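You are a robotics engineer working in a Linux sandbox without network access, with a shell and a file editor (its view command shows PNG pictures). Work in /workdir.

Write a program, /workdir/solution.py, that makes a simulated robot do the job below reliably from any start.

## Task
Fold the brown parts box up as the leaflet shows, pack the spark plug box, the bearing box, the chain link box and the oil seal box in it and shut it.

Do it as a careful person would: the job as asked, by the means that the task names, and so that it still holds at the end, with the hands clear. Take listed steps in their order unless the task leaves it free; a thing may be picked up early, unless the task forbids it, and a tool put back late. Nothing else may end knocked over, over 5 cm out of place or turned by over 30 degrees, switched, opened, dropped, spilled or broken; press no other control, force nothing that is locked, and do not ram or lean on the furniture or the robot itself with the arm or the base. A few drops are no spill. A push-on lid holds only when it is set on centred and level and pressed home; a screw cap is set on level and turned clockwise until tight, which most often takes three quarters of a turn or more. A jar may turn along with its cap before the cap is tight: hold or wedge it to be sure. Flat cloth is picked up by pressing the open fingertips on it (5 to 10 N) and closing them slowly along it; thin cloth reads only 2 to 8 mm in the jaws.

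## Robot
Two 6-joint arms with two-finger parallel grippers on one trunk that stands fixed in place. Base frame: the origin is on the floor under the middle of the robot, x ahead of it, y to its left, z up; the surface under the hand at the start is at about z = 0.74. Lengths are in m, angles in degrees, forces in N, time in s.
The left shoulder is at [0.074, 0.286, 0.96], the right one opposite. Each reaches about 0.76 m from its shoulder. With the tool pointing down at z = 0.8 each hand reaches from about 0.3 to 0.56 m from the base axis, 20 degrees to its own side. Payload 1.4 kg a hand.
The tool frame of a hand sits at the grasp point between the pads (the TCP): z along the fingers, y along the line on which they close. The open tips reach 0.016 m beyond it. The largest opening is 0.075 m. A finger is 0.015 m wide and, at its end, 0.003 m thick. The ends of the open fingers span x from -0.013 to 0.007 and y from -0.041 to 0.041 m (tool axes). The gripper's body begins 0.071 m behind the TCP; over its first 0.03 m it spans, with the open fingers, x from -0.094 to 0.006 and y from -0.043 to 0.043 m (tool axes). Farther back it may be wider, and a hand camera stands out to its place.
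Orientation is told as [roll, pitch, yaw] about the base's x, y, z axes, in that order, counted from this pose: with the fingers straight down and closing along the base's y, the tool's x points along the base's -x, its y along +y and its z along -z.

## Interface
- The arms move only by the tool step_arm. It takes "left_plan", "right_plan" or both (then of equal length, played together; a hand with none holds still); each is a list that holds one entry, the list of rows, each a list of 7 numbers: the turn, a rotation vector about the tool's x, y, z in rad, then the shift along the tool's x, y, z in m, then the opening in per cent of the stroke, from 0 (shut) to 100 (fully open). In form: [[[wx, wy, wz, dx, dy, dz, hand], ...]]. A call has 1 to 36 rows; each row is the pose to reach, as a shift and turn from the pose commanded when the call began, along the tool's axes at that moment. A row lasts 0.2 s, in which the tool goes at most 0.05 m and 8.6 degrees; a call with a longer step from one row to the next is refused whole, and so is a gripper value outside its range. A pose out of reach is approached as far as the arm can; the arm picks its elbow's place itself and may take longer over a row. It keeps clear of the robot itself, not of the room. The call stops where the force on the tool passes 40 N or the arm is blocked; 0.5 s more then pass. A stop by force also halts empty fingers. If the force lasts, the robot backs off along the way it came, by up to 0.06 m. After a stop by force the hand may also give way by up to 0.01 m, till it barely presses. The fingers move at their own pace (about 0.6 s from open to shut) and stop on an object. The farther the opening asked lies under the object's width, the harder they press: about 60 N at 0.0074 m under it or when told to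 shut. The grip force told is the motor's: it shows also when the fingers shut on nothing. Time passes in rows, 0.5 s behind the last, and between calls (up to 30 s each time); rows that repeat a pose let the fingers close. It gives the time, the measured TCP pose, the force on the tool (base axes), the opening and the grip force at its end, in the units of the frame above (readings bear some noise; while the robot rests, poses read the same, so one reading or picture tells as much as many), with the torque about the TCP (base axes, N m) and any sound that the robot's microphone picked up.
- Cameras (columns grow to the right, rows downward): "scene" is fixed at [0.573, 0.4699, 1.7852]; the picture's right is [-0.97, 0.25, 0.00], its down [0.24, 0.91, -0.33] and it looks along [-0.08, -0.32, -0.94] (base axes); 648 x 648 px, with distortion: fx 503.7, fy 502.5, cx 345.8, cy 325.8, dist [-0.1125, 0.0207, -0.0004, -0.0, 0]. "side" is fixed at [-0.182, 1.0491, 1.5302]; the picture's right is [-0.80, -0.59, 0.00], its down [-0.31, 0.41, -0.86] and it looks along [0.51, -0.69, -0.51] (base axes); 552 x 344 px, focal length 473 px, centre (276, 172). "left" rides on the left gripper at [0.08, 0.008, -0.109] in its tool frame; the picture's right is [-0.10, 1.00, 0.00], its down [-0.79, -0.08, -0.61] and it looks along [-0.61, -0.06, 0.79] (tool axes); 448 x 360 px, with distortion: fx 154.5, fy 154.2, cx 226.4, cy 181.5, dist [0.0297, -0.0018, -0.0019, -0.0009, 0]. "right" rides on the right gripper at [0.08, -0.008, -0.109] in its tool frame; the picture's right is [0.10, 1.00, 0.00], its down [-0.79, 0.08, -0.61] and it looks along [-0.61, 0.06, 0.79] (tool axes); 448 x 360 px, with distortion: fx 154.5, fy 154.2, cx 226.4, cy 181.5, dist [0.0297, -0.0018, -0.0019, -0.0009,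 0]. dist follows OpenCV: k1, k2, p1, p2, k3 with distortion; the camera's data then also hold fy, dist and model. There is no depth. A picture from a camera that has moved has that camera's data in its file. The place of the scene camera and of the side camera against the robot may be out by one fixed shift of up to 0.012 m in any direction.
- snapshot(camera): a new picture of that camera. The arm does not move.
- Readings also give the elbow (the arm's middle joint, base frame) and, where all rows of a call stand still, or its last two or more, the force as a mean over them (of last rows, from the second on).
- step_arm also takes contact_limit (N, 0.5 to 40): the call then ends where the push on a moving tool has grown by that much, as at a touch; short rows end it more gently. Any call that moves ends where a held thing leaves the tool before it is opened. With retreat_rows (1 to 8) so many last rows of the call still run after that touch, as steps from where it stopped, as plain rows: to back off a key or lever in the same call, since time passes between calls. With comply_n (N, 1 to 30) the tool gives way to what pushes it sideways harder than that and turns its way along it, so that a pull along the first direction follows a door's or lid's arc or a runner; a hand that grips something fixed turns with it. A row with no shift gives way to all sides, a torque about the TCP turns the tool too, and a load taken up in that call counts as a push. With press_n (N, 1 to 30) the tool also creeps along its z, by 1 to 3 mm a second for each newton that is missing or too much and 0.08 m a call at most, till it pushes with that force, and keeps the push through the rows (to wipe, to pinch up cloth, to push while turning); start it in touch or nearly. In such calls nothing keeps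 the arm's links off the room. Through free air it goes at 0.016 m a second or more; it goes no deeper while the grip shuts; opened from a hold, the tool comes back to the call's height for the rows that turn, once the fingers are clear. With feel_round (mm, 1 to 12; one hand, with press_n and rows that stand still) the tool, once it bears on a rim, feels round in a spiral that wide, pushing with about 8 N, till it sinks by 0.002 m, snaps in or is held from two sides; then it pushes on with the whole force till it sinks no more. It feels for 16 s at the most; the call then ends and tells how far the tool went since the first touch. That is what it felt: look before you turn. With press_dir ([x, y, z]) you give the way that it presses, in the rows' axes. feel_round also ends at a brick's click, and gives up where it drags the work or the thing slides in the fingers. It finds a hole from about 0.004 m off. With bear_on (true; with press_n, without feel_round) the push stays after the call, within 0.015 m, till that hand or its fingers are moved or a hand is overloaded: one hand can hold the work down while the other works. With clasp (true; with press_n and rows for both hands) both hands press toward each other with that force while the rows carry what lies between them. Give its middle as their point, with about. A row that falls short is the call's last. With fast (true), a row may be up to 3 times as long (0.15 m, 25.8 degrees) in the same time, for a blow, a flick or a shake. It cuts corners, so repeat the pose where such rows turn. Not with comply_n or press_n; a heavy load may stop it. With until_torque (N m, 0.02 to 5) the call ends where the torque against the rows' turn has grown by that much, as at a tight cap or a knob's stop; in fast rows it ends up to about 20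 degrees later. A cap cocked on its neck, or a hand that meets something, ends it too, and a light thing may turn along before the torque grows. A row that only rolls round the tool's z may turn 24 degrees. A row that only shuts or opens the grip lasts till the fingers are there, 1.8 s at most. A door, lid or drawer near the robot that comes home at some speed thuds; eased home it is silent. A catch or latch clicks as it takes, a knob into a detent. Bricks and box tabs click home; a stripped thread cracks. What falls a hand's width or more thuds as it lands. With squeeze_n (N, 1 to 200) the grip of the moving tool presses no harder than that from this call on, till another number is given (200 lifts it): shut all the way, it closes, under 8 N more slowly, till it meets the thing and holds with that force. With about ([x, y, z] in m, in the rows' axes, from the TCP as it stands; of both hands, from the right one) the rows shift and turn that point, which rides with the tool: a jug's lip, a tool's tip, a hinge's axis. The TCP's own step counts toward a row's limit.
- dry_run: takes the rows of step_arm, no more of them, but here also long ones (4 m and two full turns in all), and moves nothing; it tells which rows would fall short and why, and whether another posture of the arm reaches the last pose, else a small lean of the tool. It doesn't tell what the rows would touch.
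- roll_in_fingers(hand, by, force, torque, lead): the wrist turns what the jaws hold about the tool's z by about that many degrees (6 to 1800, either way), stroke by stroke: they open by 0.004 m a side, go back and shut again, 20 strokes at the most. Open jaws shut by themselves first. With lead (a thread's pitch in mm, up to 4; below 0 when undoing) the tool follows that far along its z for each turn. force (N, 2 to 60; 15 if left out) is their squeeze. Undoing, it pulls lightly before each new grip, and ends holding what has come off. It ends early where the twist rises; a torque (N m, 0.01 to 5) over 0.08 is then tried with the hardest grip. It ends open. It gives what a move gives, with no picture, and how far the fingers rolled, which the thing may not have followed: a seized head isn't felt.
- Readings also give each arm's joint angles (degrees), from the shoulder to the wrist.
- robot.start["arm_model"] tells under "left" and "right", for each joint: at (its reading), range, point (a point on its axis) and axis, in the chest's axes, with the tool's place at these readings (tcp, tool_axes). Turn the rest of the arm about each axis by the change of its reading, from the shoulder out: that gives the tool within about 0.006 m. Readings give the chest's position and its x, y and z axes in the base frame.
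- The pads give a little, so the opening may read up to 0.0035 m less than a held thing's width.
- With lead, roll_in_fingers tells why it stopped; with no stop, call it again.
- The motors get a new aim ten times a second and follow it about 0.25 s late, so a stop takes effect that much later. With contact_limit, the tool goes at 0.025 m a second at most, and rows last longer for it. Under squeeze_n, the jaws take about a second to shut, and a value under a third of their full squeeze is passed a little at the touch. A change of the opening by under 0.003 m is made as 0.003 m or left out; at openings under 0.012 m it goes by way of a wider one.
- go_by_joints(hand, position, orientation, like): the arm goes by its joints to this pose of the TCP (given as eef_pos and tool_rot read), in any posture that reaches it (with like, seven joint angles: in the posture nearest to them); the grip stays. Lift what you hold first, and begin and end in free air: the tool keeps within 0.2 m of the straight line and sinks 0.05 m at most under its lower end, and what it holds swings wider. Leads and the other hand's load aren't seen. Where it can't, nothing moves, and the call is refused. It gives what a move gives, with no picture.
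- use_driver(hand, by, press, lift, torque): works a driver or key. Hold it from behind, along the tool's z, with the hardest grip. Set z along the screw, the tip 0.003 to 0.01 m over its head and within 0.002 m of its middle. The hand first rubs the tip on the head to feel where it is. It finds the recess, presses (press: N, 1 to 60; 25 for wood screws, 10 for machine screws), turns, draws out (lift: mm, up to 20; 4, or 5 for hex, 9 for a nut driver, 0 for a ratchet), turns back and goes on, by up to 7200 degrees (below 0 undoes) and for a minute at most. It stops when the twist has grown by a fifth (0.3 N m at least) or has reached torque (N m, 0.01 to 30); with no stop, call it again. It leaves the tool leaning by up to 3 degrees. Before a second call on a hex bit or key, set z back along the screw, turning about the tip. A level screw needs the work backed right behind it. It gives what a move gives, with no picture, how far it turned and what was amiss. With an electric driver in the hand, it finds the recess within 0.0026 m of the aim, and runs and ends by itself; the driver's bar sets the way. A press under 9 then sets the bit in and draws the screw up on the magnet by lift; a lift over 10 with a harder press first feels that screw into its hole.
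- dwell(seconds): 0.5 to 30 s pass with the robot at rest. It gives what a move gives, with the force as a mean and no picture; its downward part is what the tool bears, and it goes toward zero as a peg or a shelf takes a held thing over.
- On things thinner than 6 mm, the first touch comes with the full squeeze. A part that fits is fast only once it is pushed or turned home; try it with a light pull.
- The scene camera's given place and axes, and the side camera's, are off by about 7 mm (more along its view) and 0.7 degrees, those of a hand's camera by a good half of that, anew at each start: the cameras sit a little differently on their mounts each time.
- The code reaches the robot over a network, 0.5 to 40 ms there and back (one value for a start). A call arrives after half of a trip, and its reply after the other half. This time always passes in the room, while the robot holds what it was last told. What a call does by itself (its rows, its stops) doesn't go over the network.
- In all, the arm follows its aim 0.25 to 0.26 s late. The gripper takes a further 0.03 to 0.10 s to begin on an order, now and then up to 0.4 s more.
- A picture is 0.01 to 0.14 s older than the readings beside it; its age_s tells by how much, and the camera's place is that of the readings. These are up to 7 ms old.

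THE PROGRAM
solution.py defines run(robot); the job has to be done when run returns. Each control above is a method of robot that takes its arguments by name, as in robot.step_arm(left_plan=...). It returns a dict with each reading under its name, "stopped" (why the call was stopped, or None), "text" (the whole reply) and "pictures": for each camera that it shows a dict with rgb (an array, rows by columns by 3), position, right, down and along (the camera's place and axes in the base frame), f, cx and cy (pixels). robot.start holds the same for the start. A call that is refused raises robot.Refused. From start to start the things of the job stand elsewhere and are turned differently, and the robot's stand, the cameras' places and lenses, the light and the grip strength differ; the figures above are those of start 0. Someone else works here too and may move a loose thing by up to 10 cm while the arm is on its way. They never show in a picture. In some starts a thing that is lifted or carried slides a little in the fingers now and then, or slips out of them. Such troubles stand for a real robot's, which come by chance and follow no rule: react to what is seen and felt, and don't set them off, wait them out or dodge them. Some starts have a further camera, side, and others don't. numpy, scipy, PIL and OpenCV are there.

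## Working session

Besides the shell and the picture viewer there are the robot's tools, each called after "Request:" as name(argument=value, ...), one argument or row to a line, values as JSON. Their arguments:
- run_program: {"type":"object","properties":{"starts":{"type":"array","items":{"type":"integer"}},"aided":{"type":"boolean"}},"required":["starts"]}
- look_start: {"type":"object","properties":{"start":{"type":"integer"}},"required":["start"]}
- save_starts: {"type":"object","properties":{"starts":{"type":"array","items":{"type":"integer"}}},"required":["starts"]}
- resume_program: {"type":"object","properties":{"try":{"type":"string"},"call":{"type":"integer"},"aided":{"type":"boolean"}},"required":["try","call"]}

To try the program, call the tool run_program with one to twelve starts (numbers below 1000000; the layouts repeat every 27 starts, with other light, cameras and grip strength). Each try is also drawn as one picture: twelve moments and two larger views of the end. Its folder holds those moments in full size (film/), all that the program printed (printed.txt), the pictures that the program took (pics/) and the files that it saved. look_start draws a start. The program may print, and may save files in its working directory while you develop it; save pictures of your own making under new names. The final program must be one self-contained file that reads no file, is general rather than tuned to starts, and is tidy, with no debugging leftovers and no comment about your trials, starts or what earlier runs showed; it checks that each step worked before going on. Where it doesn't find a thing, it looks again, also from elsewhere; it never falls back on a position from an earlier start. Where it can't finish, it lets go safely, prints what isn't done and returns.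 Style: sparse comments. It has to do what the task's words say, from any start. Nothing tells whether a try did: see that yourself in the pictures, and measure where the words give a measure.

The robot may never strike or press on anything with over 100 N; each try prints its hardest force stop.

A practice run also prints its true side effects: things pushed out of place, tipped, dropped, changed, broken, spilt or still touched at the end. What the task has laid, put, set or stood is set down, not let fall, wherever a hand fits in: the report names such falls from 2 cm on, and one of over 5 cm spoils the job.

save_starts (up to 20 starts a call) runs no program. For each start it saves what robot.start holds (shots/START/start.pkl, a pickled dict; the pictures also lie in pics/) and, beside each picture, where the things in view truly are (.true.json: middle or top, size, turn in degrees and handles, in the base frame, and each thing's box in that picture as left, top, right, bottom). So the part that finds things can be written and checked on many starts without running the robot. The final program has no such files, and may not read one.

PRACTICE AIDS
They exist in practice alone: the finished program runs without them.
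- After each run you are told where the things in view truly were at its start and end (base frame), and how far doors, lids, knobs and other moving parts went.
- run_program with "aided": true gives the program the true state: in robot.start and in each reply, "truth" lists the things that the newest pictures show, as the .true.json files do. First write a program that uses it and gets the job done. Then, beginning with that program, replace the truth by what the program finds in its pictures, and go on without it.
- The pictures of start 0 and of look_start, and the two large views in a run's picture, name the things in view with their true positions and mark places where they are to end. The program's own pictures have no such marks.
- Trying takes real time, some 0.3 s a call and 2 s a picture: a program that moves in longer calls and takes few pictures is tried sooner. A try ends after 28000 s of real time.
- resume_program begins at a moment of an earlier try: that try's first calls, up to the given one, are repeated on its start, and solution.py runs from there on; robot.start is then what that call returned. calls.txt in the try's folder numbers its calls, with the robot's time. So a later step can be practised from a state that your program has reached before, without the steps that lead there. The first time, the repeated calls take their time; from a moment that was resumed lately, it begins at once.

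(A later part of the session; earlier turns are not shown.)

```bash
cd /workdir; cat src/c_arm.py
```

```text
from b_card import *  # build: drop

JOINTS = [0, 1, 3, 4, 5, 6]
STIFFNESS = vec(350, 350, 300, 50, 20, 15) * 1000 * np.pi / 180
FRICTION = vec(0.08, 0.27, 0.12, 0.6, 0.6, 0.6)
STROKE = 75.0
TIP = vec(2, 0, 16)


def beads(*capsules):
    return np.array([[*p, r] for a, b, r in capsules for p in np.linspace(a, b, 2 + int(norm(vec(*a) - b) / r))])


FINGER = beads(((3, 0, 10), (-4, 0, -10), 7), ((-8, 0, -16), (-14, 0, -28), 14), ((-20, 0, -38), (-32, 0, -52), 22),
               ((-5, 0, -40), (-8, 0, -60), 18))
HAND = beads(((-55, 0, -58), (-60, 0, -60), 22), ((-43, 0, -105), (-43, 0, -165), 32),
             *[((-80, y, -86), (-8, y, -86), 17) for y in (-29, 0, 29)],
             ((-15, 0, -150), (85, 0, -132), 7), ((92, 0, -124), (93, 0, -126), 21))


def camera_pose(data):
    return pose(nearest_rotation([data["right"], data["down"], data["along"]]).T, 1000 * vec(*data["position"]))


class Arm:
    def __init__(self, start, side):
        self.side = side
        self.name = "left" if side == LEFT else "right"
        model = start["arm_model"][self.name]
        chest = 1000 * vec(*start["chest position"])
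        self.at = np.array(model["at"])[JOINTS]
        self.low, self.high = np.array(model["range"])[JOINTS].T + [[4], [-4]]
        self.high[2] = 160
        self.points = 1000 * np.array(model["point"])[JOINTS] + chest
        self.axes = unit(np.array(model["axis"])[JOINTS])
        self.tool = pose(nearest_rotation(model["tool_axes"]).T, 1000 * vec(*model["tcp"]) + chest)
        self.offset, self.shift = np.zeros(6), np.zeros(3)
        self.q = np.array(start[self.name + "_joint angles"])[JOINTS]
        self.read(start)
        self.settle()
        self.opening = self.width
        self.told_mount = self.mount = inv(self.reading) @ camera_pose(start["pictures"][self.name])

    def read(self, reply):
        n = self.name
        R = Rotation.from_euler("xyz", reply[n + "_tool_rot"], degrees=True).as_matrix() @ DOWN
        self.reading = pose(R, 1000 * vec(*reply[n + "_eef_pos"]))
        self.q = np.array(reply[n + "_joint angles"])[JOINTS]
        self.width = 1000 * reply[n + "_width"]
        self.force = vec(*reply[n + "_force"])
        self.torque = 1000 * vec(*reply[n + "_wrist_torque"])

    def settle(self, q=None):
        self.aim = self.goal = self.q if q is None else q
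        self.drag, self.push = np.zeros(6), np.zeros(3)

    def chain(self, q):
        T, points, axes = np.eye(4), [], []
        for p, a, d in zip(self.points, self.axes, q - self.at):
            points.append(apply(T, p))
            axes.append(T[:3, :3] @ a)
            T = T @ turn_about(a, p, d)
        return T @ self.tool, np.array(points), np.array(axes)

    def fk(self, q):
        return self.chain(q)[0]

    def jacobian(self, q, tip=TIP):
        """The true tool pose at these motor angles, and how the tip shifts and turns with each."""
        T, points, axes = self.chain(q + self.offset)
        return pose(None, self.shift) @ T, np.radians(cross(axes, apply(T, tip) - points)).T, axes.T

    @property
    def now(self):
        return self.jacobian(self.q)[0]

    def tip(self, tip=TIP):
        return apply(self.now, tip)

    def bulk(self, q, opening=0.0):
        """Spheres (x, y, z, radius) that cover the arm."""
        T, points, axes = self.chain(q + self.offset)
        _, shoulder, elbow, wrist, knuckle, _ = points
        crook = elbow + 55 * cross(unit(wrist - elbow), axes[2])
        links = beads((shoulder, elbow, 45), (crook, wrist, 40), (wrist - 15 * axes[3], wrist + 15 * axes[3], 36),
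                      (wrist, knuckle, 32), (knuckle, knuckle - 34 * axes[4], 34))
        hand = np.vstack([FINGER + (0, opening / 2, 0, 0), FINGER - (0, opening / 2, 0, 0), HAND])
        return np.vstack([np.c_[apply(T, hand[:, :3]), hand[:, 3]], links]) + [*self.shift, 0]

    def solve(self, point, R, tip=TIP, q=None):
        """Motor angles that bring the tip to the point; the tool leans off R where the joints need it."""
        q = np.clip(self.goal if q is None else q, self.low, self.high)
        for _ in range(60):
            T, Jp, Jr = self.jacobian(q, tip)
            miss = point - apply(T, tip)
            J = np.vstack([Jp, 0.15 * Jr])
            e = np.r_[miss, 0.15 * rotvec(R @ T[:3, :3].T)]
            free = np.ones(6, bool)
            for _ in range(3):
                A = J * free
                step = np.linalg.solve(A.T @ A + 0.004 * np.eye(6), A.T @ e)
                stuck = free & (((q >= self.high) & (step > 0)) | ((q <= self.low) & (step < 0)))
                if not stuck.any():
                    break
                free &= ~stuck
            size = np.abs(step).max()
            q = np.clip(q + step * min(1, 15 / (size + 1e-9)), self.low, self.high)
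            if size < 0.02:
                break
        T = self.jacobian(q)[0]
        return q, norm(point - apply(T, tip)), norm(rotvec(R @ T[:3, :3].T))

    def spring(self, q, force, tip):
        """How far the joints' aim has to lie beyond q for the tip to push with that force."""
        return np.degrees(self.jacobian(q, tip)[1].T @ force) / STIFFNESS

    def lacking(self, way, direction):
        """The further push along a direction that would bring the tip to its place."""
        give = direction @ self.jacobian(self.q, way.tip)[1] @ self.spring(self.q, direction, way.tip)
        return direction @ (way.point - self.tip(way.tip)) / give


def gap(a, b):
    return (norm(a[:, None, :3] - b[:, :3]) - a[:, 3:] - b[:, 3]).min()


class Way:
    """A place for a fingertip in the base frame, with the push it is to give there."""

    def __init__(self, point, R, tip=TIP, opening=None, push=(0, 0, 0), speed=150):
        self.point, self.R, self.tip, self.opening = vec(*point), R, vec(*tip), opening
        self.push, self.speed = vec(*push), speed


class Rig:
    def __init__(self, robot):
        self.robot = robot
        self.arms = {s: Arm(robot.start, s) for s in (LEFT, RIGHT)}
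        self.text, self.clicks = "", 0

    def call(self, control, **arguments):
        try:
            reply = getattr(self.robot, control)(**arguments)
        except self.robot.Refused as refusal:
            for arm in self.arms.values():
                arm.settle()
            raise Failed(f"{control} was refused: {refusal}")
        if "left_eef_pos" in reply:
            self.text = reply["text"]
            self.clicks += sum(line.count("click") for line in self.text.splitlines() if line.startswith("heard"))
            for arm in self.arms.values():
                arm.read(reply)
        return reply

    def wait(self, seconds):
        self.call("dwell", seconds=seconds)

    def jump(self, side, q):
        arm = self.arms[side]
        T = arm.fk(q)
        self.call("go_by_joints", hand=arm.name, position=(T[:3, 3] / 1000).tolist(),
                  orientation=Rotation.from_matrix(T[:3, :3] @ DOWN).as_euler("xyz", degrees=True).tolist(),
                  like=np.insert(q, 2, 0).tolist())
        arm.settle(q)

    def plan(self, side, ways):
        """For each way, rows of (goal, drag, push, aim, opening) that lead the arm there."""
        arm = self.arms[side]
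        q, drag, push, aim, opening = arm.goal, arm.drag, arm.push, arm.aim, arm.opening
        legs = []
        for way in ways:
            rows = []
            legs.append(rows)
            end, miss, _ = arm.solve(way.point, way.R, way.tip, q)
            if miss > 6:
                raise Failed(f"the {arm.name} hand can't reach {np.round(way.point)}")
            A, B = (arm.jacobian(k)[0] @ pose(None, way.tip) for k in (q, end))
            if (way.opening or 0) > opening:
                opening = min(max(opening, arm.width), way.opening)
            push0, opening0 = push, opening
            opening1 = opening if way.opening is None else way.opening
            steps = max(norm(B[:3, 3] - A[:3, 3]) / (0.2 * way.speed), norm(rotvec(A[:3, :3].T @ B[:3, :3])) / 6,
                        norm(way.push - push) / 6, abs(opening1 - opening) / 25, 1)
            for t in np.linspace(0, 1, int(np.ceil(steps)) + 1)[1:]:
                T = blend(A, B, t)
                last, q = q, end if t == 1 else arm.solve(T[:3, 3], T[:3, :3], way.tip, q)[0]
                drag = np.clip(drag + 3 * (q - last), -FRICTION, FRICTION)
                push, opening = push0 + t * (way.push - push0), opening0 + t * (opening1 - opening0)
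                before, aim = aim, np.clip(q + drag + arm.spring(q, push, way.tip), arm.low - 3, arm.high + 3)
                D = inv(arm.fk(before)) @ arm.fk(aim)
                parts = int(max(norm(D[:3, 3]) / 45, norm(rotvec(D[:3, :3])) / 8)) + 1
                rows += [(q, drag, push, before + (aim - before) * (k + 1) / parts, opening) for k in range(parts)]
        return legs

    def play(self, plans, carrying=False, **options):
        plans = {s: rows for s, rows in plans.items() if rows}
        length = max(map(len, plans.values()), default=0)
        queue = [{s: rows[min(i, len(rows) - 1)] for s, rows in plans.items()} for i in range(length)]
        for _ in range(length + 3):
            if not queue:
                break
            batch, queue = queue[:36], queue[36:]
            arguments = dict(options)
            for s in plans:
                arm = self.arms[s]
                back, steps = inv(arm.fk(arm.aim)), []
                for row in batch:
                    arm.goal, arm.drag, arm.push, arm.aim, arm.opening = row[s]
                    D = back @ arm.fk(arm.aim)
                    steps.append([*np.radians(rotvec(D[:3, :3])).tolist(), *(D[:3, 3] / 1000).tolist(),
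                                  float(np.clip(100 * arm.opening / STROKE, 0, 100))])
                arguments[arm.name + "_plan"] = [steps]
            stopped = self.call("step_arm", **arguments)["stopped"]
            if stopped or "out of reach" in self.text:
                for s in plans:
                    self.arms[s].settle()
                if carrying or "left the tool" not in (stopped or ""):
                    raise Failed(f"the arm stopped: {stopped or 'out of reach'}")
                rest = batch[int(re.search(r"row (\d+)", stopped)[1]) - 1:]
                queue = [{s: (*row[:3], (row[3] + self.arms[s].q) / 2, row[4]) for s, row in rest[0].items()}] + rest + queue

    def move(self, ways, **options):
        plans = {s: self.plan(s, w) for s, w in ways.items()}
        if len({len(legs) for legs in plans.values()}) == 1:
            for legs in zip(*plans.values()):
                n = max(map(len, legs))
                for rows in legs:
                    rows[:] = [rows[i * len(rows) // n] for i in range(n)]
        self.play({s: sum(legs, []) for s, legs in plans.items()}, **options)

    def room(self, spheres):
        """How much room the spheres have toward the table and the robot's stand."""
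        x, _, z, r = spheres.T
        return min((z - r).min() - TABLE, np.maximum(x - r - 165, z - r - 880).min())

    def route(self, side, way):
        """The shortest clear path through the joints, by way of raised and drawn-back places."""
        arm, other = self.arms[side], self.arms[-side]
        others, opening = other.bulk(other.q, other.width), max(arm.opening, way.opening or 0)
        end, miss, _ = arm.solve(way.point, way.R, way.tip)
        if miss > 6:
            raise Failed(f"the {arm.name} hand can't reach {np.round(way.point)}")

        def room(q):
            spheres = arm.bulk(q, opening)
            return min(self.room(spheres), gap(spheres, others) - 15)

        def stops(q):
            T = arm.jacobian(q)[0]
            shifts = [-60 * T[:3, 2], 60 * Z, 130 * Z, 60 * Z - 90 * T[:3, 2], (0, -side * 90, 100), (-40, -side * 150, 140)]
            return [q] + [arm.solve(apply(T, TIP) + d, T[:3, :3], TIP, q)[0] for d in shifts]

        def length(path):
            return np.abs(np.diff(path, axis=0) * (3, 3, 2, 1, 1, 0.7)).max(1).sum()

        def shortfall(path, limit):
            worst, done, total = 0, 0, length(path)
            for a, b in zip(path, path[1:]):
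                step = length([a, b])
                for t in np.linspace(0, 1, int(step / 6) + 2)[1:]:
                    wanted = min(25, first + (done + t * step) / 3, last + (total - done - t * step) / 3)
                    worst = max(worst, wanted - room(a + t * (b - a)))
                    if worst >= limit:
                        return worst
                done += step
            return worst

        first, last = room(arm.goal) - 3, room(end) - 3
        best, least = None, np.inf
        for path in sorted(([arm.goal, a, b, end] for a in stops(arm.goal) for b in stops(end)), key=length):
            short = shortfall(path, least)
            if short < least:
                best, least = path, short
            if least == 0:
                break
        self.least = least  # build: drop
        if least > 25:
            raise Failed(f"no clear way for the {arm.name} hand")
        return best

    def travel(self, side, way, **options):
        arm, rows = self.arms[side], []
        path, aim = self.route(side, way), arm.aim
        opening = arm.opening if way.opening is None else way.opening
        for a, b in zip(path, path[1:]):
            drag = np.clip(3 * (b - a), -FRICTION, FRICTION)
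            while np.abs(b - a).max() > 1e-6:
                step = b + drag - aim
                pace = norm(arm.jacobian(aim)[1] @ step) / 36, norm(arm.jacobian(aim)[2] @ step) / 7, np.abs(step).max() / 9
                aim = aim + step / max(1, *pace)
                rows.append((aim - drag, drag, np.zeros(3), aim, opening))
                if max(pace) <= 1:
                    break
        self.play({side: rows or [(arm.goal, arm.drag, arm.push, aim, opening)]}, **options)
```

```bash
cd /workdir; cat src/d_eye.py
```

```text
from c_arm import *  # build: drop

WARMTH, SHADE = 0, 1
CONTRAST = vec(0.03, 0.12)


def finger_points(opening, sides=(-1, 1)):
    z = np.arange(16, -72, -2.0)
    thick, rear = np.interp(-z, [-16, 0, 20, 38, 55, 71], [1.4, 3.9, 8.7, 16, 26, 26]), np.maximum(z - 19, -70)
    return np.vstack([np.c_[x + 0 * z, s * (opening / 2 + y) + 0 * z, z]
                      for s in sides for x in (8, rear, (8 + rear) / 2) for y in (0, thick)])


def corners(low, high):
    return np.array(list(itertools.product(*zip(low, high))), float)


def along_outline(outline, step):
    """Points along an anticlockwise outline, and the outward direction at each."""
    points, outward = [], []
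    for a, b in zip(np.array(outline, float), np.roll(outline, -1, 0)):
        n, (dx, dy) = int(norm(b - a) / step), unit(b - a)
        points += [(*(a + (k + 0.5) / n * (b - a)), 0) for k in range(n)]
        outward += [(dy, -dx, 0)] * n
    return np.array(points), np.array(outward)


class Picture:
    """A picture with the believed pose of its camera, which may be out by slack (degrees, mm) about pivot."""

    def __init__(self, data, T, slack, pivot=None):
        self.data, self.slack, self.pivot = data, slack, T[:3, 3] if pivot is None else pivot
        self.T = self.believed = T
        self.focal, self.centre = vec(data["f"], data.get("fy", data["f"])), vec(data["cx"], data["cy"])
        self.dist = data.get("dist", np.zeros(5))
        self.rgb = cv2.GaussianBlur(data["rgb"].astype("f4"), (0, 0), 0.7)
        total = self.rgb.sum(-1) + 30
        self.tones = np.dstack([(self.rgb[..., 0] - self.rgb[..., 2]) / total, total / cv2.GaussianBlur(total, (0, 0), 6)])
        self.robot = np.full(total.shape, 1e6, "f4")
        self.robot[:3] = self.robot[-3:] = self.robot[:, :3] = self.robot[:, -3:] = 0

    def project(self, points, T=None):
        c = apply(inv(self.T if T is None else T), points)
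        x, y = np.moveaxis(c[..., :2] / np.maximum(c[..., 2:], 1), -1, 0)
        k1, k2, p1, p2, k3 = self.dist
        r = np.minimum(x * x + y * y, 4)
        s = 1 + r * (k1 + r * (k2 + r * k3))
        return self.centre + self.focal * np.stack([x * s + 2 * p1 * x * y + p2 * (r + 2 * x * x),
                                                    y * s + p1 * (r + 2 * y * y) + 2 * p2 * x * y], -1)

    def rays(self, pixels):
        lens = np.array([[self.focal[0], 0, self.centre[0]], [0, self.focal[1], self.centre[1]], [0, 0, 1]])
        flat = cv2.undistortPoints(np.asarray(pixels, float).reshape(-1, 1, 2), lens, vec(*self.dist))[:, 0]
        return unit(np.c_[flat, np.ones(len(flat))]) @ self.T[:3, :3].T

    def on_plane(self, pixels, z):
        rays = self.rays(pixels)
        return self.T[:3, 3] + rays * (z - self.T[2, 3]) / np.minimum(rays[:, 2:], -1e-3)

    def correct(self, change):
        self.T = pose(None, self.pivot) @ nudge(change) @ pose(None, -self.pivot) @ self.believed

    def at(self, image, pixels):
        u, v = np.moveaxis(np.clip(pixels + 0.5, 0, np.array(image.shape[1::-1]) - 1).astype(int), -1, 0)
        return image[v, u]

    def hide_spheres(self, spheres):
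        height, width = self.robot.shape
        grid = np.dstack(np.meshgrid(np.arange(1.5, width, 4), np.arange(1.5, height, 4)))
        centres, radii = spheres[:, :3] - self.T[:3, 3], spheres[:, 3] + 8
        far = self.rays(grid) @ centres.T
        far = np.where((far > 0) & (norm(centres) ** 2 - far ** 2 < radii ** 2), far - radii - 20, 1e6).min(1)
        self.robot = np.minimum(self.robot, cv2.resize(far.astype("f4").reshape(grid.shape[:2]), (width, height), interpolation=cv2.INTER_NEAREST))

    def hide_hull(self, points):
        hull = cv2.convexHull(self.project(points).clip(-2000, 2000).astype("i4"))
        cv2.fillConvexPoly(self.robot, hull, 0)
        cv2.polylines(self.robot, [hull], True, 0, 7)

    def normals(self, points, outward, along):
        pixels = self.project(points)
        normal = unit(self.project(points + along) - pixels)[:, ::-1] * (1, -1)
        return pixels, normal * np.sign(((self.project(points + outward) - pixels) * normal).sum(1))[:, None]

    def steps(self, pixels, normal, reach):
        """How each tone falls across an edge, for every half pixel that the edge may lie off its place."""
        offsets = np.arange(-reach - 1, reach + 1.1, 0.5)
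        grid = (pixels[:, None] + offsets[:, None] * normal[:, None]).astype("f4")
        side = 1.5 * (normal[:, None, ::-1] * (1, -1)).astype("f4")
        tones = sum(cv2.remap(self.tones, grid + k * side, None, cv2.INTER_LINEAR, borderMode=cv2.BORDER_REPLICATE)
                    for k in (-1, 0, 1)) / 3
        return offsets[2:-2], (tones[:, :-4] - tones[:, 4:]) / CONTRAST * (self.at(self.robot, grid[:, 2:-2]) > 0)[..., None]

    def search(self, points, outward, along, tone, middle, span, turn):
        """Where on the table an outline with a higher tone inside fits best, and how well, from 0 to 1."""
        x, y, yaw = middle
        for step, twist in ((12, 6), (4, 2), (1.5, 0.7)):
            blur = max(1, 0.55 * step * self.focal[0] / norm(self.T[:3, 3] - (x, y, TABLE)))
            fall = -2 * np.dstack(np.gradient(cv2.GaussianBlur(self.tones[..., tone], (0, 0), 1))[::-1])
            fall *= ((self.robot > 1e5) / (norm(fall) + CONTRAST[tone]))[..., None]
            fall = cv2.GaussianBlur(fall, (0, 0), blur)
            ticks = [np.arange(-(s // step), s // step + 1) * step for s in np.broadcast_to(span, 2)]
            grid = np.array([(x + dx, y + dy, TABLE) for dx in ticks[0] for dy in ticks[1]])
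            found = []
            for a in yaw + np.arange(-(turn // twist), turn // twist + 1) * twist:
                p, *directions = np.array([points, outward, along]) @ rot(Z, a).T
                normal = self.normals(p + (x, y, TABLE), *directions)[1]
                score = (self.at(fall, self.project(grid[:, None] + p)) * normal).sum(-1).mean(-1)
                found.append((score.max(), *grid[score.argmax(), :2], a))
            (fit, x, y, yaw), span, turn = max(found), 1.2 * step, 1.2 * twist
        return flat_pose(x, y, yaw), fit


RIMS = [along_outline(PANELS[name][3], 7) for name in PANELS]
RIM_PANEL = np.concatenate([[i] * len(points) for i, (points, _) in enumerate(RIMS)])
RIM, RIM_OUT = np.vstack([points for points, _ in RIMS]) + MID * Z, np.vstack([out for _, out in RIMS])
BORDERS = np.array([np.resize(np.c_[out[:, :2], -(points * out).sum(1)][np.unique(out, True, axis=0)[1]], (6, 3))
                    for points, out in (along_outline(PANELS[name][3], 3) for name in PANELS)])


def frames_of(B, angles):
    return B @ np.array(list(fold(angles).values()))


def carry(frames, panel, points):
    return np.einsum("nij,nj->ni", frames[panel, :3, :3], points) + frames[panel, :3, 3]


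def first_hit(frames, eye, targets):
    """The panel that each ray from the eye meets first, and how far off."""
    origin = np.einsum("kj,kji->ki", eye - frames[:, :3, 3], frames[:, :3, :3])
    rays = unit(targets - eye) @ frames[:, :3, :3]
    far = (MID - origin[:, 2:]) / (rays[..., 2] + 1e-9)
    hits = origin[:, None, :2] + far[..., None] * rays[..., :2]
    inside = (hits @ BORDERS[..., :2].transpose(0, 2, 1) + BORDERS[:, None, :, 2] < 0).all(-1)
    far = np.where(inside & (far > 0), far, np.inf)
    return far.argmin(0), far.min(0)


def best_peak(offsets, steps):
    """For each row of steps, where its best peak lies and how clear it is, from 0 to 1."""
    steps = steps.clip(0)
    peak = np.pad((steps[:, 1:-1] >= steps[:, :-2]) & (steps[:, 1:-1] > steps[:, 2:]), ((0, 0), (1, 1)))
    clear = peak * steps / (1 + steps) * np.exp(-0.3 * (offsets / offsets[-1]) ** 2)
    i, k = np.arange(len(steps)), clear.argmax(1).clip(1, len(offsets) - 2)
    bend = np.maximum(2 * steps[i, k] - steps[i, k - 1] - steps[i, k + 1], 1e-6)
    return offsets[k] + (0.25 * (steps[i, k + 1] - steps[i, k - 1]) / bend).clip(-0.5, 0.5), clear[i, k]


class Edges:
    """The edges of the card that a picture should show, each with the step in tone expected across it."""

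    def __init__(self, picture, frames, masked=True):
        self.picture, eye = picture, picture.T[:3, 3]
        points = carry(frames, RIM_PANEL, RIM)
        keep = picture.at(picture.robot, picture.project(points)) > (norm(points - eye) if masked else -1e3)
        panel, points = RIM_PANEL[keep], points[keep]
        R, view, depth = frames[panel, :3, :3], unit(points - eye), norm(points - eye)
        out = np.einsum("nij,nj->ni", R, RIM_OUT[keep])
        along = cross(out, R[..., 2])
        aside = cross(along, view)
        slant = norm(aside)
        aside = unit(aside) * np.sign((aside * out).sum(1))[:, None]
        behind, far = first_hit(frames, eye, points + 5 * aside)
        faces = frames[:, :3, 2] * np.sign(((eye - frames[:, :3, 3]) * frames[:, :3, 2]).sum(1))[:, None]
        own, other, self.free = faces[panel], faces[behind], np.isinf(far)
        crease = ~self.free & (np.abs(far - depth) < 9)
        beside = eye + unit(points + 5 * aside - eye) * far.clip(0, 1e4)[:, None]
        level = ((own * other).sum(1) > 0.93) & (np.abs(((beside - points) * own).sum(1)) < 5)
        points += MID * (self.free[:, None] * own * np.sign((own * aside).sum(1))[:, None] + crease[:, None] * (own + other))
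        keep = (first_hit(frames, eye, points)[1] > depth - 5) & (far > depth - 9) & ~level & (slant > 0.3)
        brighter = own[:, 2] - other[:, 2]
        self.sign = (np.sign(brighter) * (np.abs(brighter) > 0.4))[keep]
        self.panel, self.free, self.out, self.along = panel[keep], self.free[keep], aside[keep], along[keep]
        self.points = points[keep]
        self.local = np.einsum("nj,nji->ni", self.points - frames[self.panel, :3, 3], R[keep])

    def find(self, reach):
        """Looks for each edge across its place; gives how clearly it shows, from 0 to 1."""
        if not len(self.points):
            self.target = self.normal = np.zeros((0, 2))
            self.clear = np.zeros(0)
            return self.clear
        pixels, self.normal = self.picture.normals(self.points, self.out, self.along)
        offsets, steps = self.picture.steps(pixels, self.normal, reach)
        sign = self.sign[:, None]
        shade = np.where(sign, sign * steps[..., SHADE], 0.7 * np.abs(steps[..., SHADE]))
        off, self.clear = best_peak(offsets, np.where(self.free[:, None], steps[..., WARMTH], shade))
        self.target = pixels + off[:, None] * self.normal
        return self.clear

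    def misses(self, frames):
        pixels = self.picture.project(carry(frames, self.panel, self.local))
        return ((pixels - self.target) * self.normal).sum(1)


def agreement(pictures, B, angles, reach=2):
    frames = frames_of(B, angles)
    return np.concatenate([Edges(picture, frames).find(reach) for picture in pictures])


def align(pictures, B, angles, slack, loose=None, reaches=(6, 3, 2)):
    """Fits the box's place, the loose hinges and the cameras' poses to the edges in the pictures."""
    loose = loose or {}
    scales = np.r_[slack[1], slack[1], slack[0], list(loose.values()), np.repeat([p.slack for p in pictures], 3)]

    def state(u):
        x = u * scales
        for picture, change in zip(pictures, x[3 + len(loose):].reshape(-1, 6)):
            picture.correct(change)
        return (flat_pose(B[0, 3] + x[0], B[1, 3] + x[1], yaw_of(B) + x[2]),
                {**angles, **{name: angles[name] + d for name, d in zip(loose, x[3:])}})

    def misses(u):
        frames = frames_of(*state(u))
        return np.concatenate([e.misses(frames) for e in edges])

    u = np.zeros(len(scales))
    for reach in reaches:
        frames = frames_of(*state(u))
        edges = [Edges(picture, frames) for picture in pictures]
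        trust = (np.concatenate([e.find(reach) for e in edges]) - 0.25).clip(0)
        miss = misses(u)
        J = np.array([misses(u + 0.01 * d) - miss for d in np.eye(len(u))]).T / 0.01
        step = np.zeros(len(u))
        for width in np.geomspace(reach, max(0.7, reach / 4), 6):
            weight = 0.5 * trust / (1 + ((miss + J @ step) / width) ** 2) ** 2
            step = -np.linalg.solve(J.T * weight @ J + np.eye(len(u)), J.T * weight @ miss + u)
        u += step
    return state(u)


def finger_edges(opening):
    """Points on the fingers' outline as the hand's camera sees it, with the outward and the running direction."""
    outer = [(8.4, 1.35, 14), (8.5, 2.65, 8), (8.6, 3.9, 0), (8.7, 4.95, -6), (8.8, 5.85, -12), (8.9, 8.65, -20),
             (9, 12.35, -29), (9.1, 15.95, -38)]
    inner = [(-6.1, 0, 13), (-11.4, 0, 7), (-16.6, 0, 1), (-20.6, 0, -5), (-24.4, 0, -11), (-28.3, 0, -17), (-32.2, 0, -23)]
    rows = [((6, y, 17), Z, Y) for y in (0.9, 1.3)]
    for line, outward in ((outer, Y), (inner * int(opening > 40), -Y)):
        for a, b in zip(np.array(line), line[1:]):
            rows += [(a + t * (b - a), outward, unit(b - a)) for t in (0, 0.33, 0.66)]
    rows = np.array(rows) + [Y * opening / 2, 0 * Y, 0 * Y]
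    return np.vstack([rows, rows * (1, -1, 1)]).transpose(1, 0, 2)


def fit_mount(told, shots):
    """The camera's pose in the tool frame, from the fingers in its pictures; shots holds (data, opening)."""
    pictures = [(Picture(data, told, None), *finger_edges(opening)) for data, opening in shots]
    x = np.zeros(6)
    for reach in (10, 6, 3, 2):
        found = []
        for picture, points, outward, along in pictures:
            picture.T = told @ nudge(x)
            pixels, normal = picture.normals(points, outward, along)
            offsets, steps = picture.steps(pixels, normal, reach)
            off, clear = best_peak(offsets, -steps[..., SHADE])
            found.append((picture, points, pixels + off[:, None] * normal, normal * (clear > 0.55)[:, None]))

        def misses(x):
            return np.concatenate([((picture.project(points, told @ nudge(x)) - target) * normal).sum(1)
                                   for picture, points, target, normal in found] + [x * (3, 3, 3, 0.08, 0.08, 0.08)])

        x = least_squares(misses, x, loss="soft_l1", f_scale=0.4).x
    return told @ nudge(x)
```

```bash
cd /workdir; cat src/e_table.py src/f_bench.py
```

```text
from d_eye import *  # build: drop

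BOARD, BOARD_THICK = (180, 240), 9
LEAFLET, LEAFLET_LEAN = (297, 420), 30
ITEMS = {"bearing box": (46, 46, 18), "spark plug box": (23, 88, 22),
         "chain link box": (36, 60, 18), "oil seal box": (50, 54, 17)}
COLOURS = {"bearing box": (-0.36, 0.44), "spark plug box": (0.16, -0.9), "chain link box": (0.88, -0.08),
           "oil seal box": (-0.44, -0.34), "rag": (0.72, -0.42), "card": (0.17, -0.32), "dim card": (0.33, -0.52),
           "dark card": (0.48, -0.8), "grey": (0, -0.03)}


def rectangle(a, b):
    return [(-a / 2, -b / 2), (a / 2, -b / 2), (a / 2, b / 2), (-a / 2, b / 2)]


def find_card(picture, B, angles, span, turn):
    """Searches round B for the card's outline against the table."""
    edges = Edges(picture, frames_of(B, angles), masked=False)
    pick = np.flatnonzero(edges.free)
    pick = pick[::max(1, len(pick) // 70)]
    local = apply(inv(B), edges.points[pick]), edges.out[pick] @ B[:3, :3], edges.along[pick] @ B[:3, :3]
    return picture.search(*local, WARMTH, (B[0, 3], B[1, 3], yaw_of(B)), span, turn)


def find_board(picture):
    points, outward = along_outline(rectangle(*BOARD), 15)
    return picture.search(points + 7 * Z, outward, cross(outward, Z), WARMTH, (450, -230, 0), (200, 240), 90)


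def find_leaflet(picture):
    points, outward = along_outline(rectangle(*LEAFLET), 20)
    low, R = points[:, 0] < 40, rot(Y, LEAFLET_LEAN - 90)
    points, outward = points[low], outward[low]
    return picture.search((points + (LEAFLET[0] / 2, 0, 0)) @ R.T, outward @ R.T, cross(outward, Z) @ R.T,
                          SHADE, (650, 560, 0), (190, 230), 42)


def find_table_edge(picture):
    """The farthest line across the whole view at which the table may end toward the robot."""
    xs = np.arange(160, 350, 3.0)
    grid = np.dstack([*np.meshgrid(xs, np.arange(-350, 650, 10.0)), np.full((100, len(xs)), TABLE)])
    pixels = picture.project(grid)
    tones = picture.at(picture.tones, pixels) / CONTRAST
    steps = cv2.dilate(norm(tones[:, 3:] - tones[:, :-3]), np.ones((1, 3)))
    strength = np.ma.median(np.ma.masked_where(picture.at(picture.robot, pixels)[:, 3:] < 1e5, steps), 0).filled(0)
    return xs[3:][strength >= min(1.2, 0.7 * strength.max())].max() - 8


def patches(picture, name):
    """The pixels of each patch of a thing's colour, the largest first."""
    logs = np.log(picture.rgb + 12)
    hue = logs[..., [0, 2]] - logs[..., 1:2]
    nearest = np.argmin([norm(hue - vec(*colour).astype("f4")) for colour in COLOURS.values()], 0)
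    mask = ((nearest == list(COLOURS).index(name)) & (picture.rgb.max(-1) > 35) & (picture.robot > 0)).astype("u1")
    mask = cv2.morphologyEx(cv2.morphologyEx(mask, cv2.MORPH_CLOSE, np.ones((3, 3))), cv2.MORPH_OPEN, np.ones((3, 3)))
    contours = cv2.findContours(mask, cv2.RETR_EXTERNAL, cv2.CHAIN_APPROX_NONE)[0]
    return [c[:, 0] for c in sorted(contours, key=cv2.contourArea, reverse=True)[:6]]


def find_rag(picture):
    """A sphere round the rag, if there is one."""
    for patch in patches(picture, "rag")[:1]:
        (x, y), radius = cv2.minEnclosingCircle(picture.on_plane(patch, TABLE + 20)[:, :2].astype("f4"))
        if 60 < radius < 220:
            return vec(x, y, TABLE, 0.9 * radius)
    return vec(0, 0, 0, 0)


def find_item(picture, name, floor, near=None):
    """The pose and the extents (short, long, high) of a small box that lies on whatever has the height floor(x, y)."""
    directions = np.c_[cos(np.arange(0, 360, 10)), sin(np.arange(0, 360, 10))].T
    hidden = cv2.dilate((picture.robot < 1e5).astype("u1"), np.ones((5, 5))) > 0
    a, b, c = ITEMS[name]
    found = []
    for patch in patches(picture, name):
        x, y, z = picture.on_plane(patch.mean(0), TABLE + 20)[0]
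        scale = picture.focal[0] / norm(picture.T[:3, 3] - (x, y, z))
        area = cv2.contourArea(cv2.convexHull(patch)) / scale ** 2
        if not (0.25 * a * c < area < 6 * a * b and 150 < x < 850 and abs(y) < 650) or (near is not None and norm(near[:2] - (x, y)) > 130):
            continue
        spans = patch @ directions
        seen = ~picture.at(hidden, patch[spans.argmax(0)])
        if seen.sum() < 20:
            continue
        for size, unlikely in (((a, b, c), 0), ((c, b, a), 0.7), ((c, a, b), 1.2)):
            shape = corners((-size[0] / 2, -size[1] / 2, 0), (size[0] / 2, size[1] / 2, size[2]))

            def misses(u):
                reach = (picture.project(apply(flat_pose(*u[:3], floor(x, y)), shape)) @ directions).max(0)
                return np.r_[(reach - spans.max(0) - u[3])[seen], 2 * (u[3] - 0.5)]

            for yaw in (0, 45, 90, 135):
                fit = least_squares(misses, (x, y, yaw, 0), loss="soft_l1", max_nfev=12)
                found.append((np.abs(fit.fun).mean() / scale + unlikely, flat_pose(*fit.x[:3], floor(x, y)), vec(*size)))
    miss, *item = min(found, key=lambda f: f[0], default=[np.inf])
    return item if miss < 4 else None
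from e_table import *  # build: drop


def hand(side, out=0, back=0, turn=0):
    """Fingers down, the hand leaning out to its own side and back toward the robot, its camera turned outward."""
    return facing((-side * np.tan(np.radians(out)), np.tan(np.radians(back)), -1), rot(Z, side * turn) @ -Y)


def outside(*distances):
    d = np.stack(np.broadcast_arrays(*distances), -1)
    return norm(d.clip(0)) + d.max(-1).clip(None, 0)


def block_gap(T, size, points):
    x, y, z = np.moveaxis(apply(inv(T), points), -1, 0)
    return outside(np.abs(x) - size[0] / 2, np.abs(y) - size[1] / 2, np.where(z > size[2], z - size[2], -99))


class Bench(Rig):
    """What is known of the table: the box's pose B and its hinges' angles, and the things round it."""

    def clearance(self, points):
        x, y, z = np.moveaxis(apply(inv(self.leaflet), points), -1, 0)
        gaps = [outside(z * sin(LEAFLET_LEAN) - x * cos(LEAFLET_LEAN), np.abs(y) - LEAFLET[1] / 2, z - LEAFLET[0]),
                norm(points - self.rag[:3]) - self.rag[3], block_gap(self.board, (*BOARD, BOARD_THICK), points)]
        return np.min(gaps + [block_gap(T, size, points) for T, size in self.items.values()], 0)

    def room(self, spheres):
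        card = [slab_gap(spheres, self.B @ T, PANELS[name][3], 0, THICK) for name, T in fold(self.angles).items()]
        return min(super().room(spheres), (self.clearance(spheres[:, :3]) - spheres[:, 3]).min(), *card)

    def card_points(self, angles):
        return carry(frames_of(np.eye(4), angles), RIM_PANEL, RIM)[::4]

    def crowding(self, places, spheres):
        """For each place (x, y, yaw), how badly these spheres of the box frame would lack room."""
        x, y, yaw = np.array(places, float).T[..., None]
        a, b, z, r = spheres.T
        points = np.dstack(np.broadcast_arrays(x + a * cos(yaw) - b * sin(yaw), y + a * sin(yaw) + b * cos(yaw), z + TABLE))
        body = np.maximum(points[..., 0] - 175, points[..., 2] - 890)
        return (r - np.minimum(self.clearance(points), body)).max(1).clip(0)

    def strain(self, place, probes, starts):
        """How far the hands would have to lean off their postures with the box at this place."""
        B, total = flat_pose(*place), 0
        for i, (side, point, R, weight) in enumerate(probes):
            starts[i], miss, lean = self.arms[side].solve(apply(B, point), B[:3, :3] @ R, TIP, starts.get(i))
            total += miss ** 2 + weight * (lean / 3) ** 2
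        return total

    def best_place(self, probes, angles, margin):
        """The cost and the place of the box at which the hands take these postures best, with room for all."""
        card = self.card_points(angles)
        tool = np.vstack([FINGER, HAND, (-43, 0, -205, 50)])
        spheres = np.vstack([np.c_[card, np.full(len(card), margin)]]
                            + [np.c_[(tool[:, :3] - TIP) @ R.T + point, tool[:, 3] + 6] for _, point, R, _ in probes])
        starts, found = {}, []

        def cost(places):
            places = np.array(places)
            costs = (self.crowding(places, spheres) / 2) ** 2 + ((self.edge + 62 - places[:, 0]).clip(0) / 2) ** 2
            costs += (wrap(places[:, 2] + 90) / 10) ** 2 + (places[:, 1] / 100) ** 2
            best = places[costs.argmin()]
            return costs.min() + (self.strain(best, probes, starts) if costs.min() < min(found, default=[1e6])[0] else 0), tuple(best)

        for x in range(280, 520, 15):
            for yaw in (-90, -80, -100, -70, -110, -60, -120):
                found.append(cost([(x, y, yaw) for y in range(-20, 300, 8)]))
        total, place = min(found)
        here = cost([(*self.B[:2, 3], yaw_of(self.B))])
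        return here if here[0] < total + 6 else (total, place)

    def track_to(self, place):
        """Places through which the box slides to the given one, clear of what lies round it."""
        start = vec(*self.B[:2, 3], place[2] - wrap(place[2] - yaw_of(self.B)))
        line, card = np.linspace(start, place, 10), self.card_points(self.angles)

        def bent(u):
            return np.vstack([start, line[1:-1] + u.reshape(-1, 3), place])

        def costs(u):
            track = bent(u)
            lack = self.crowding(track, np.c_[card, np.full(len(card), 10)])
            return np.r_[(np.diff(track - line, axis=0) * (1, 1, 4)).ravel(), 5 * lack, 5 * (self.edge + 62 - track[:, 0]).clip(0)]

        return bent(least_squares(costs, np.zeros(24), diff_step=None, max_nfev=30).x)
```

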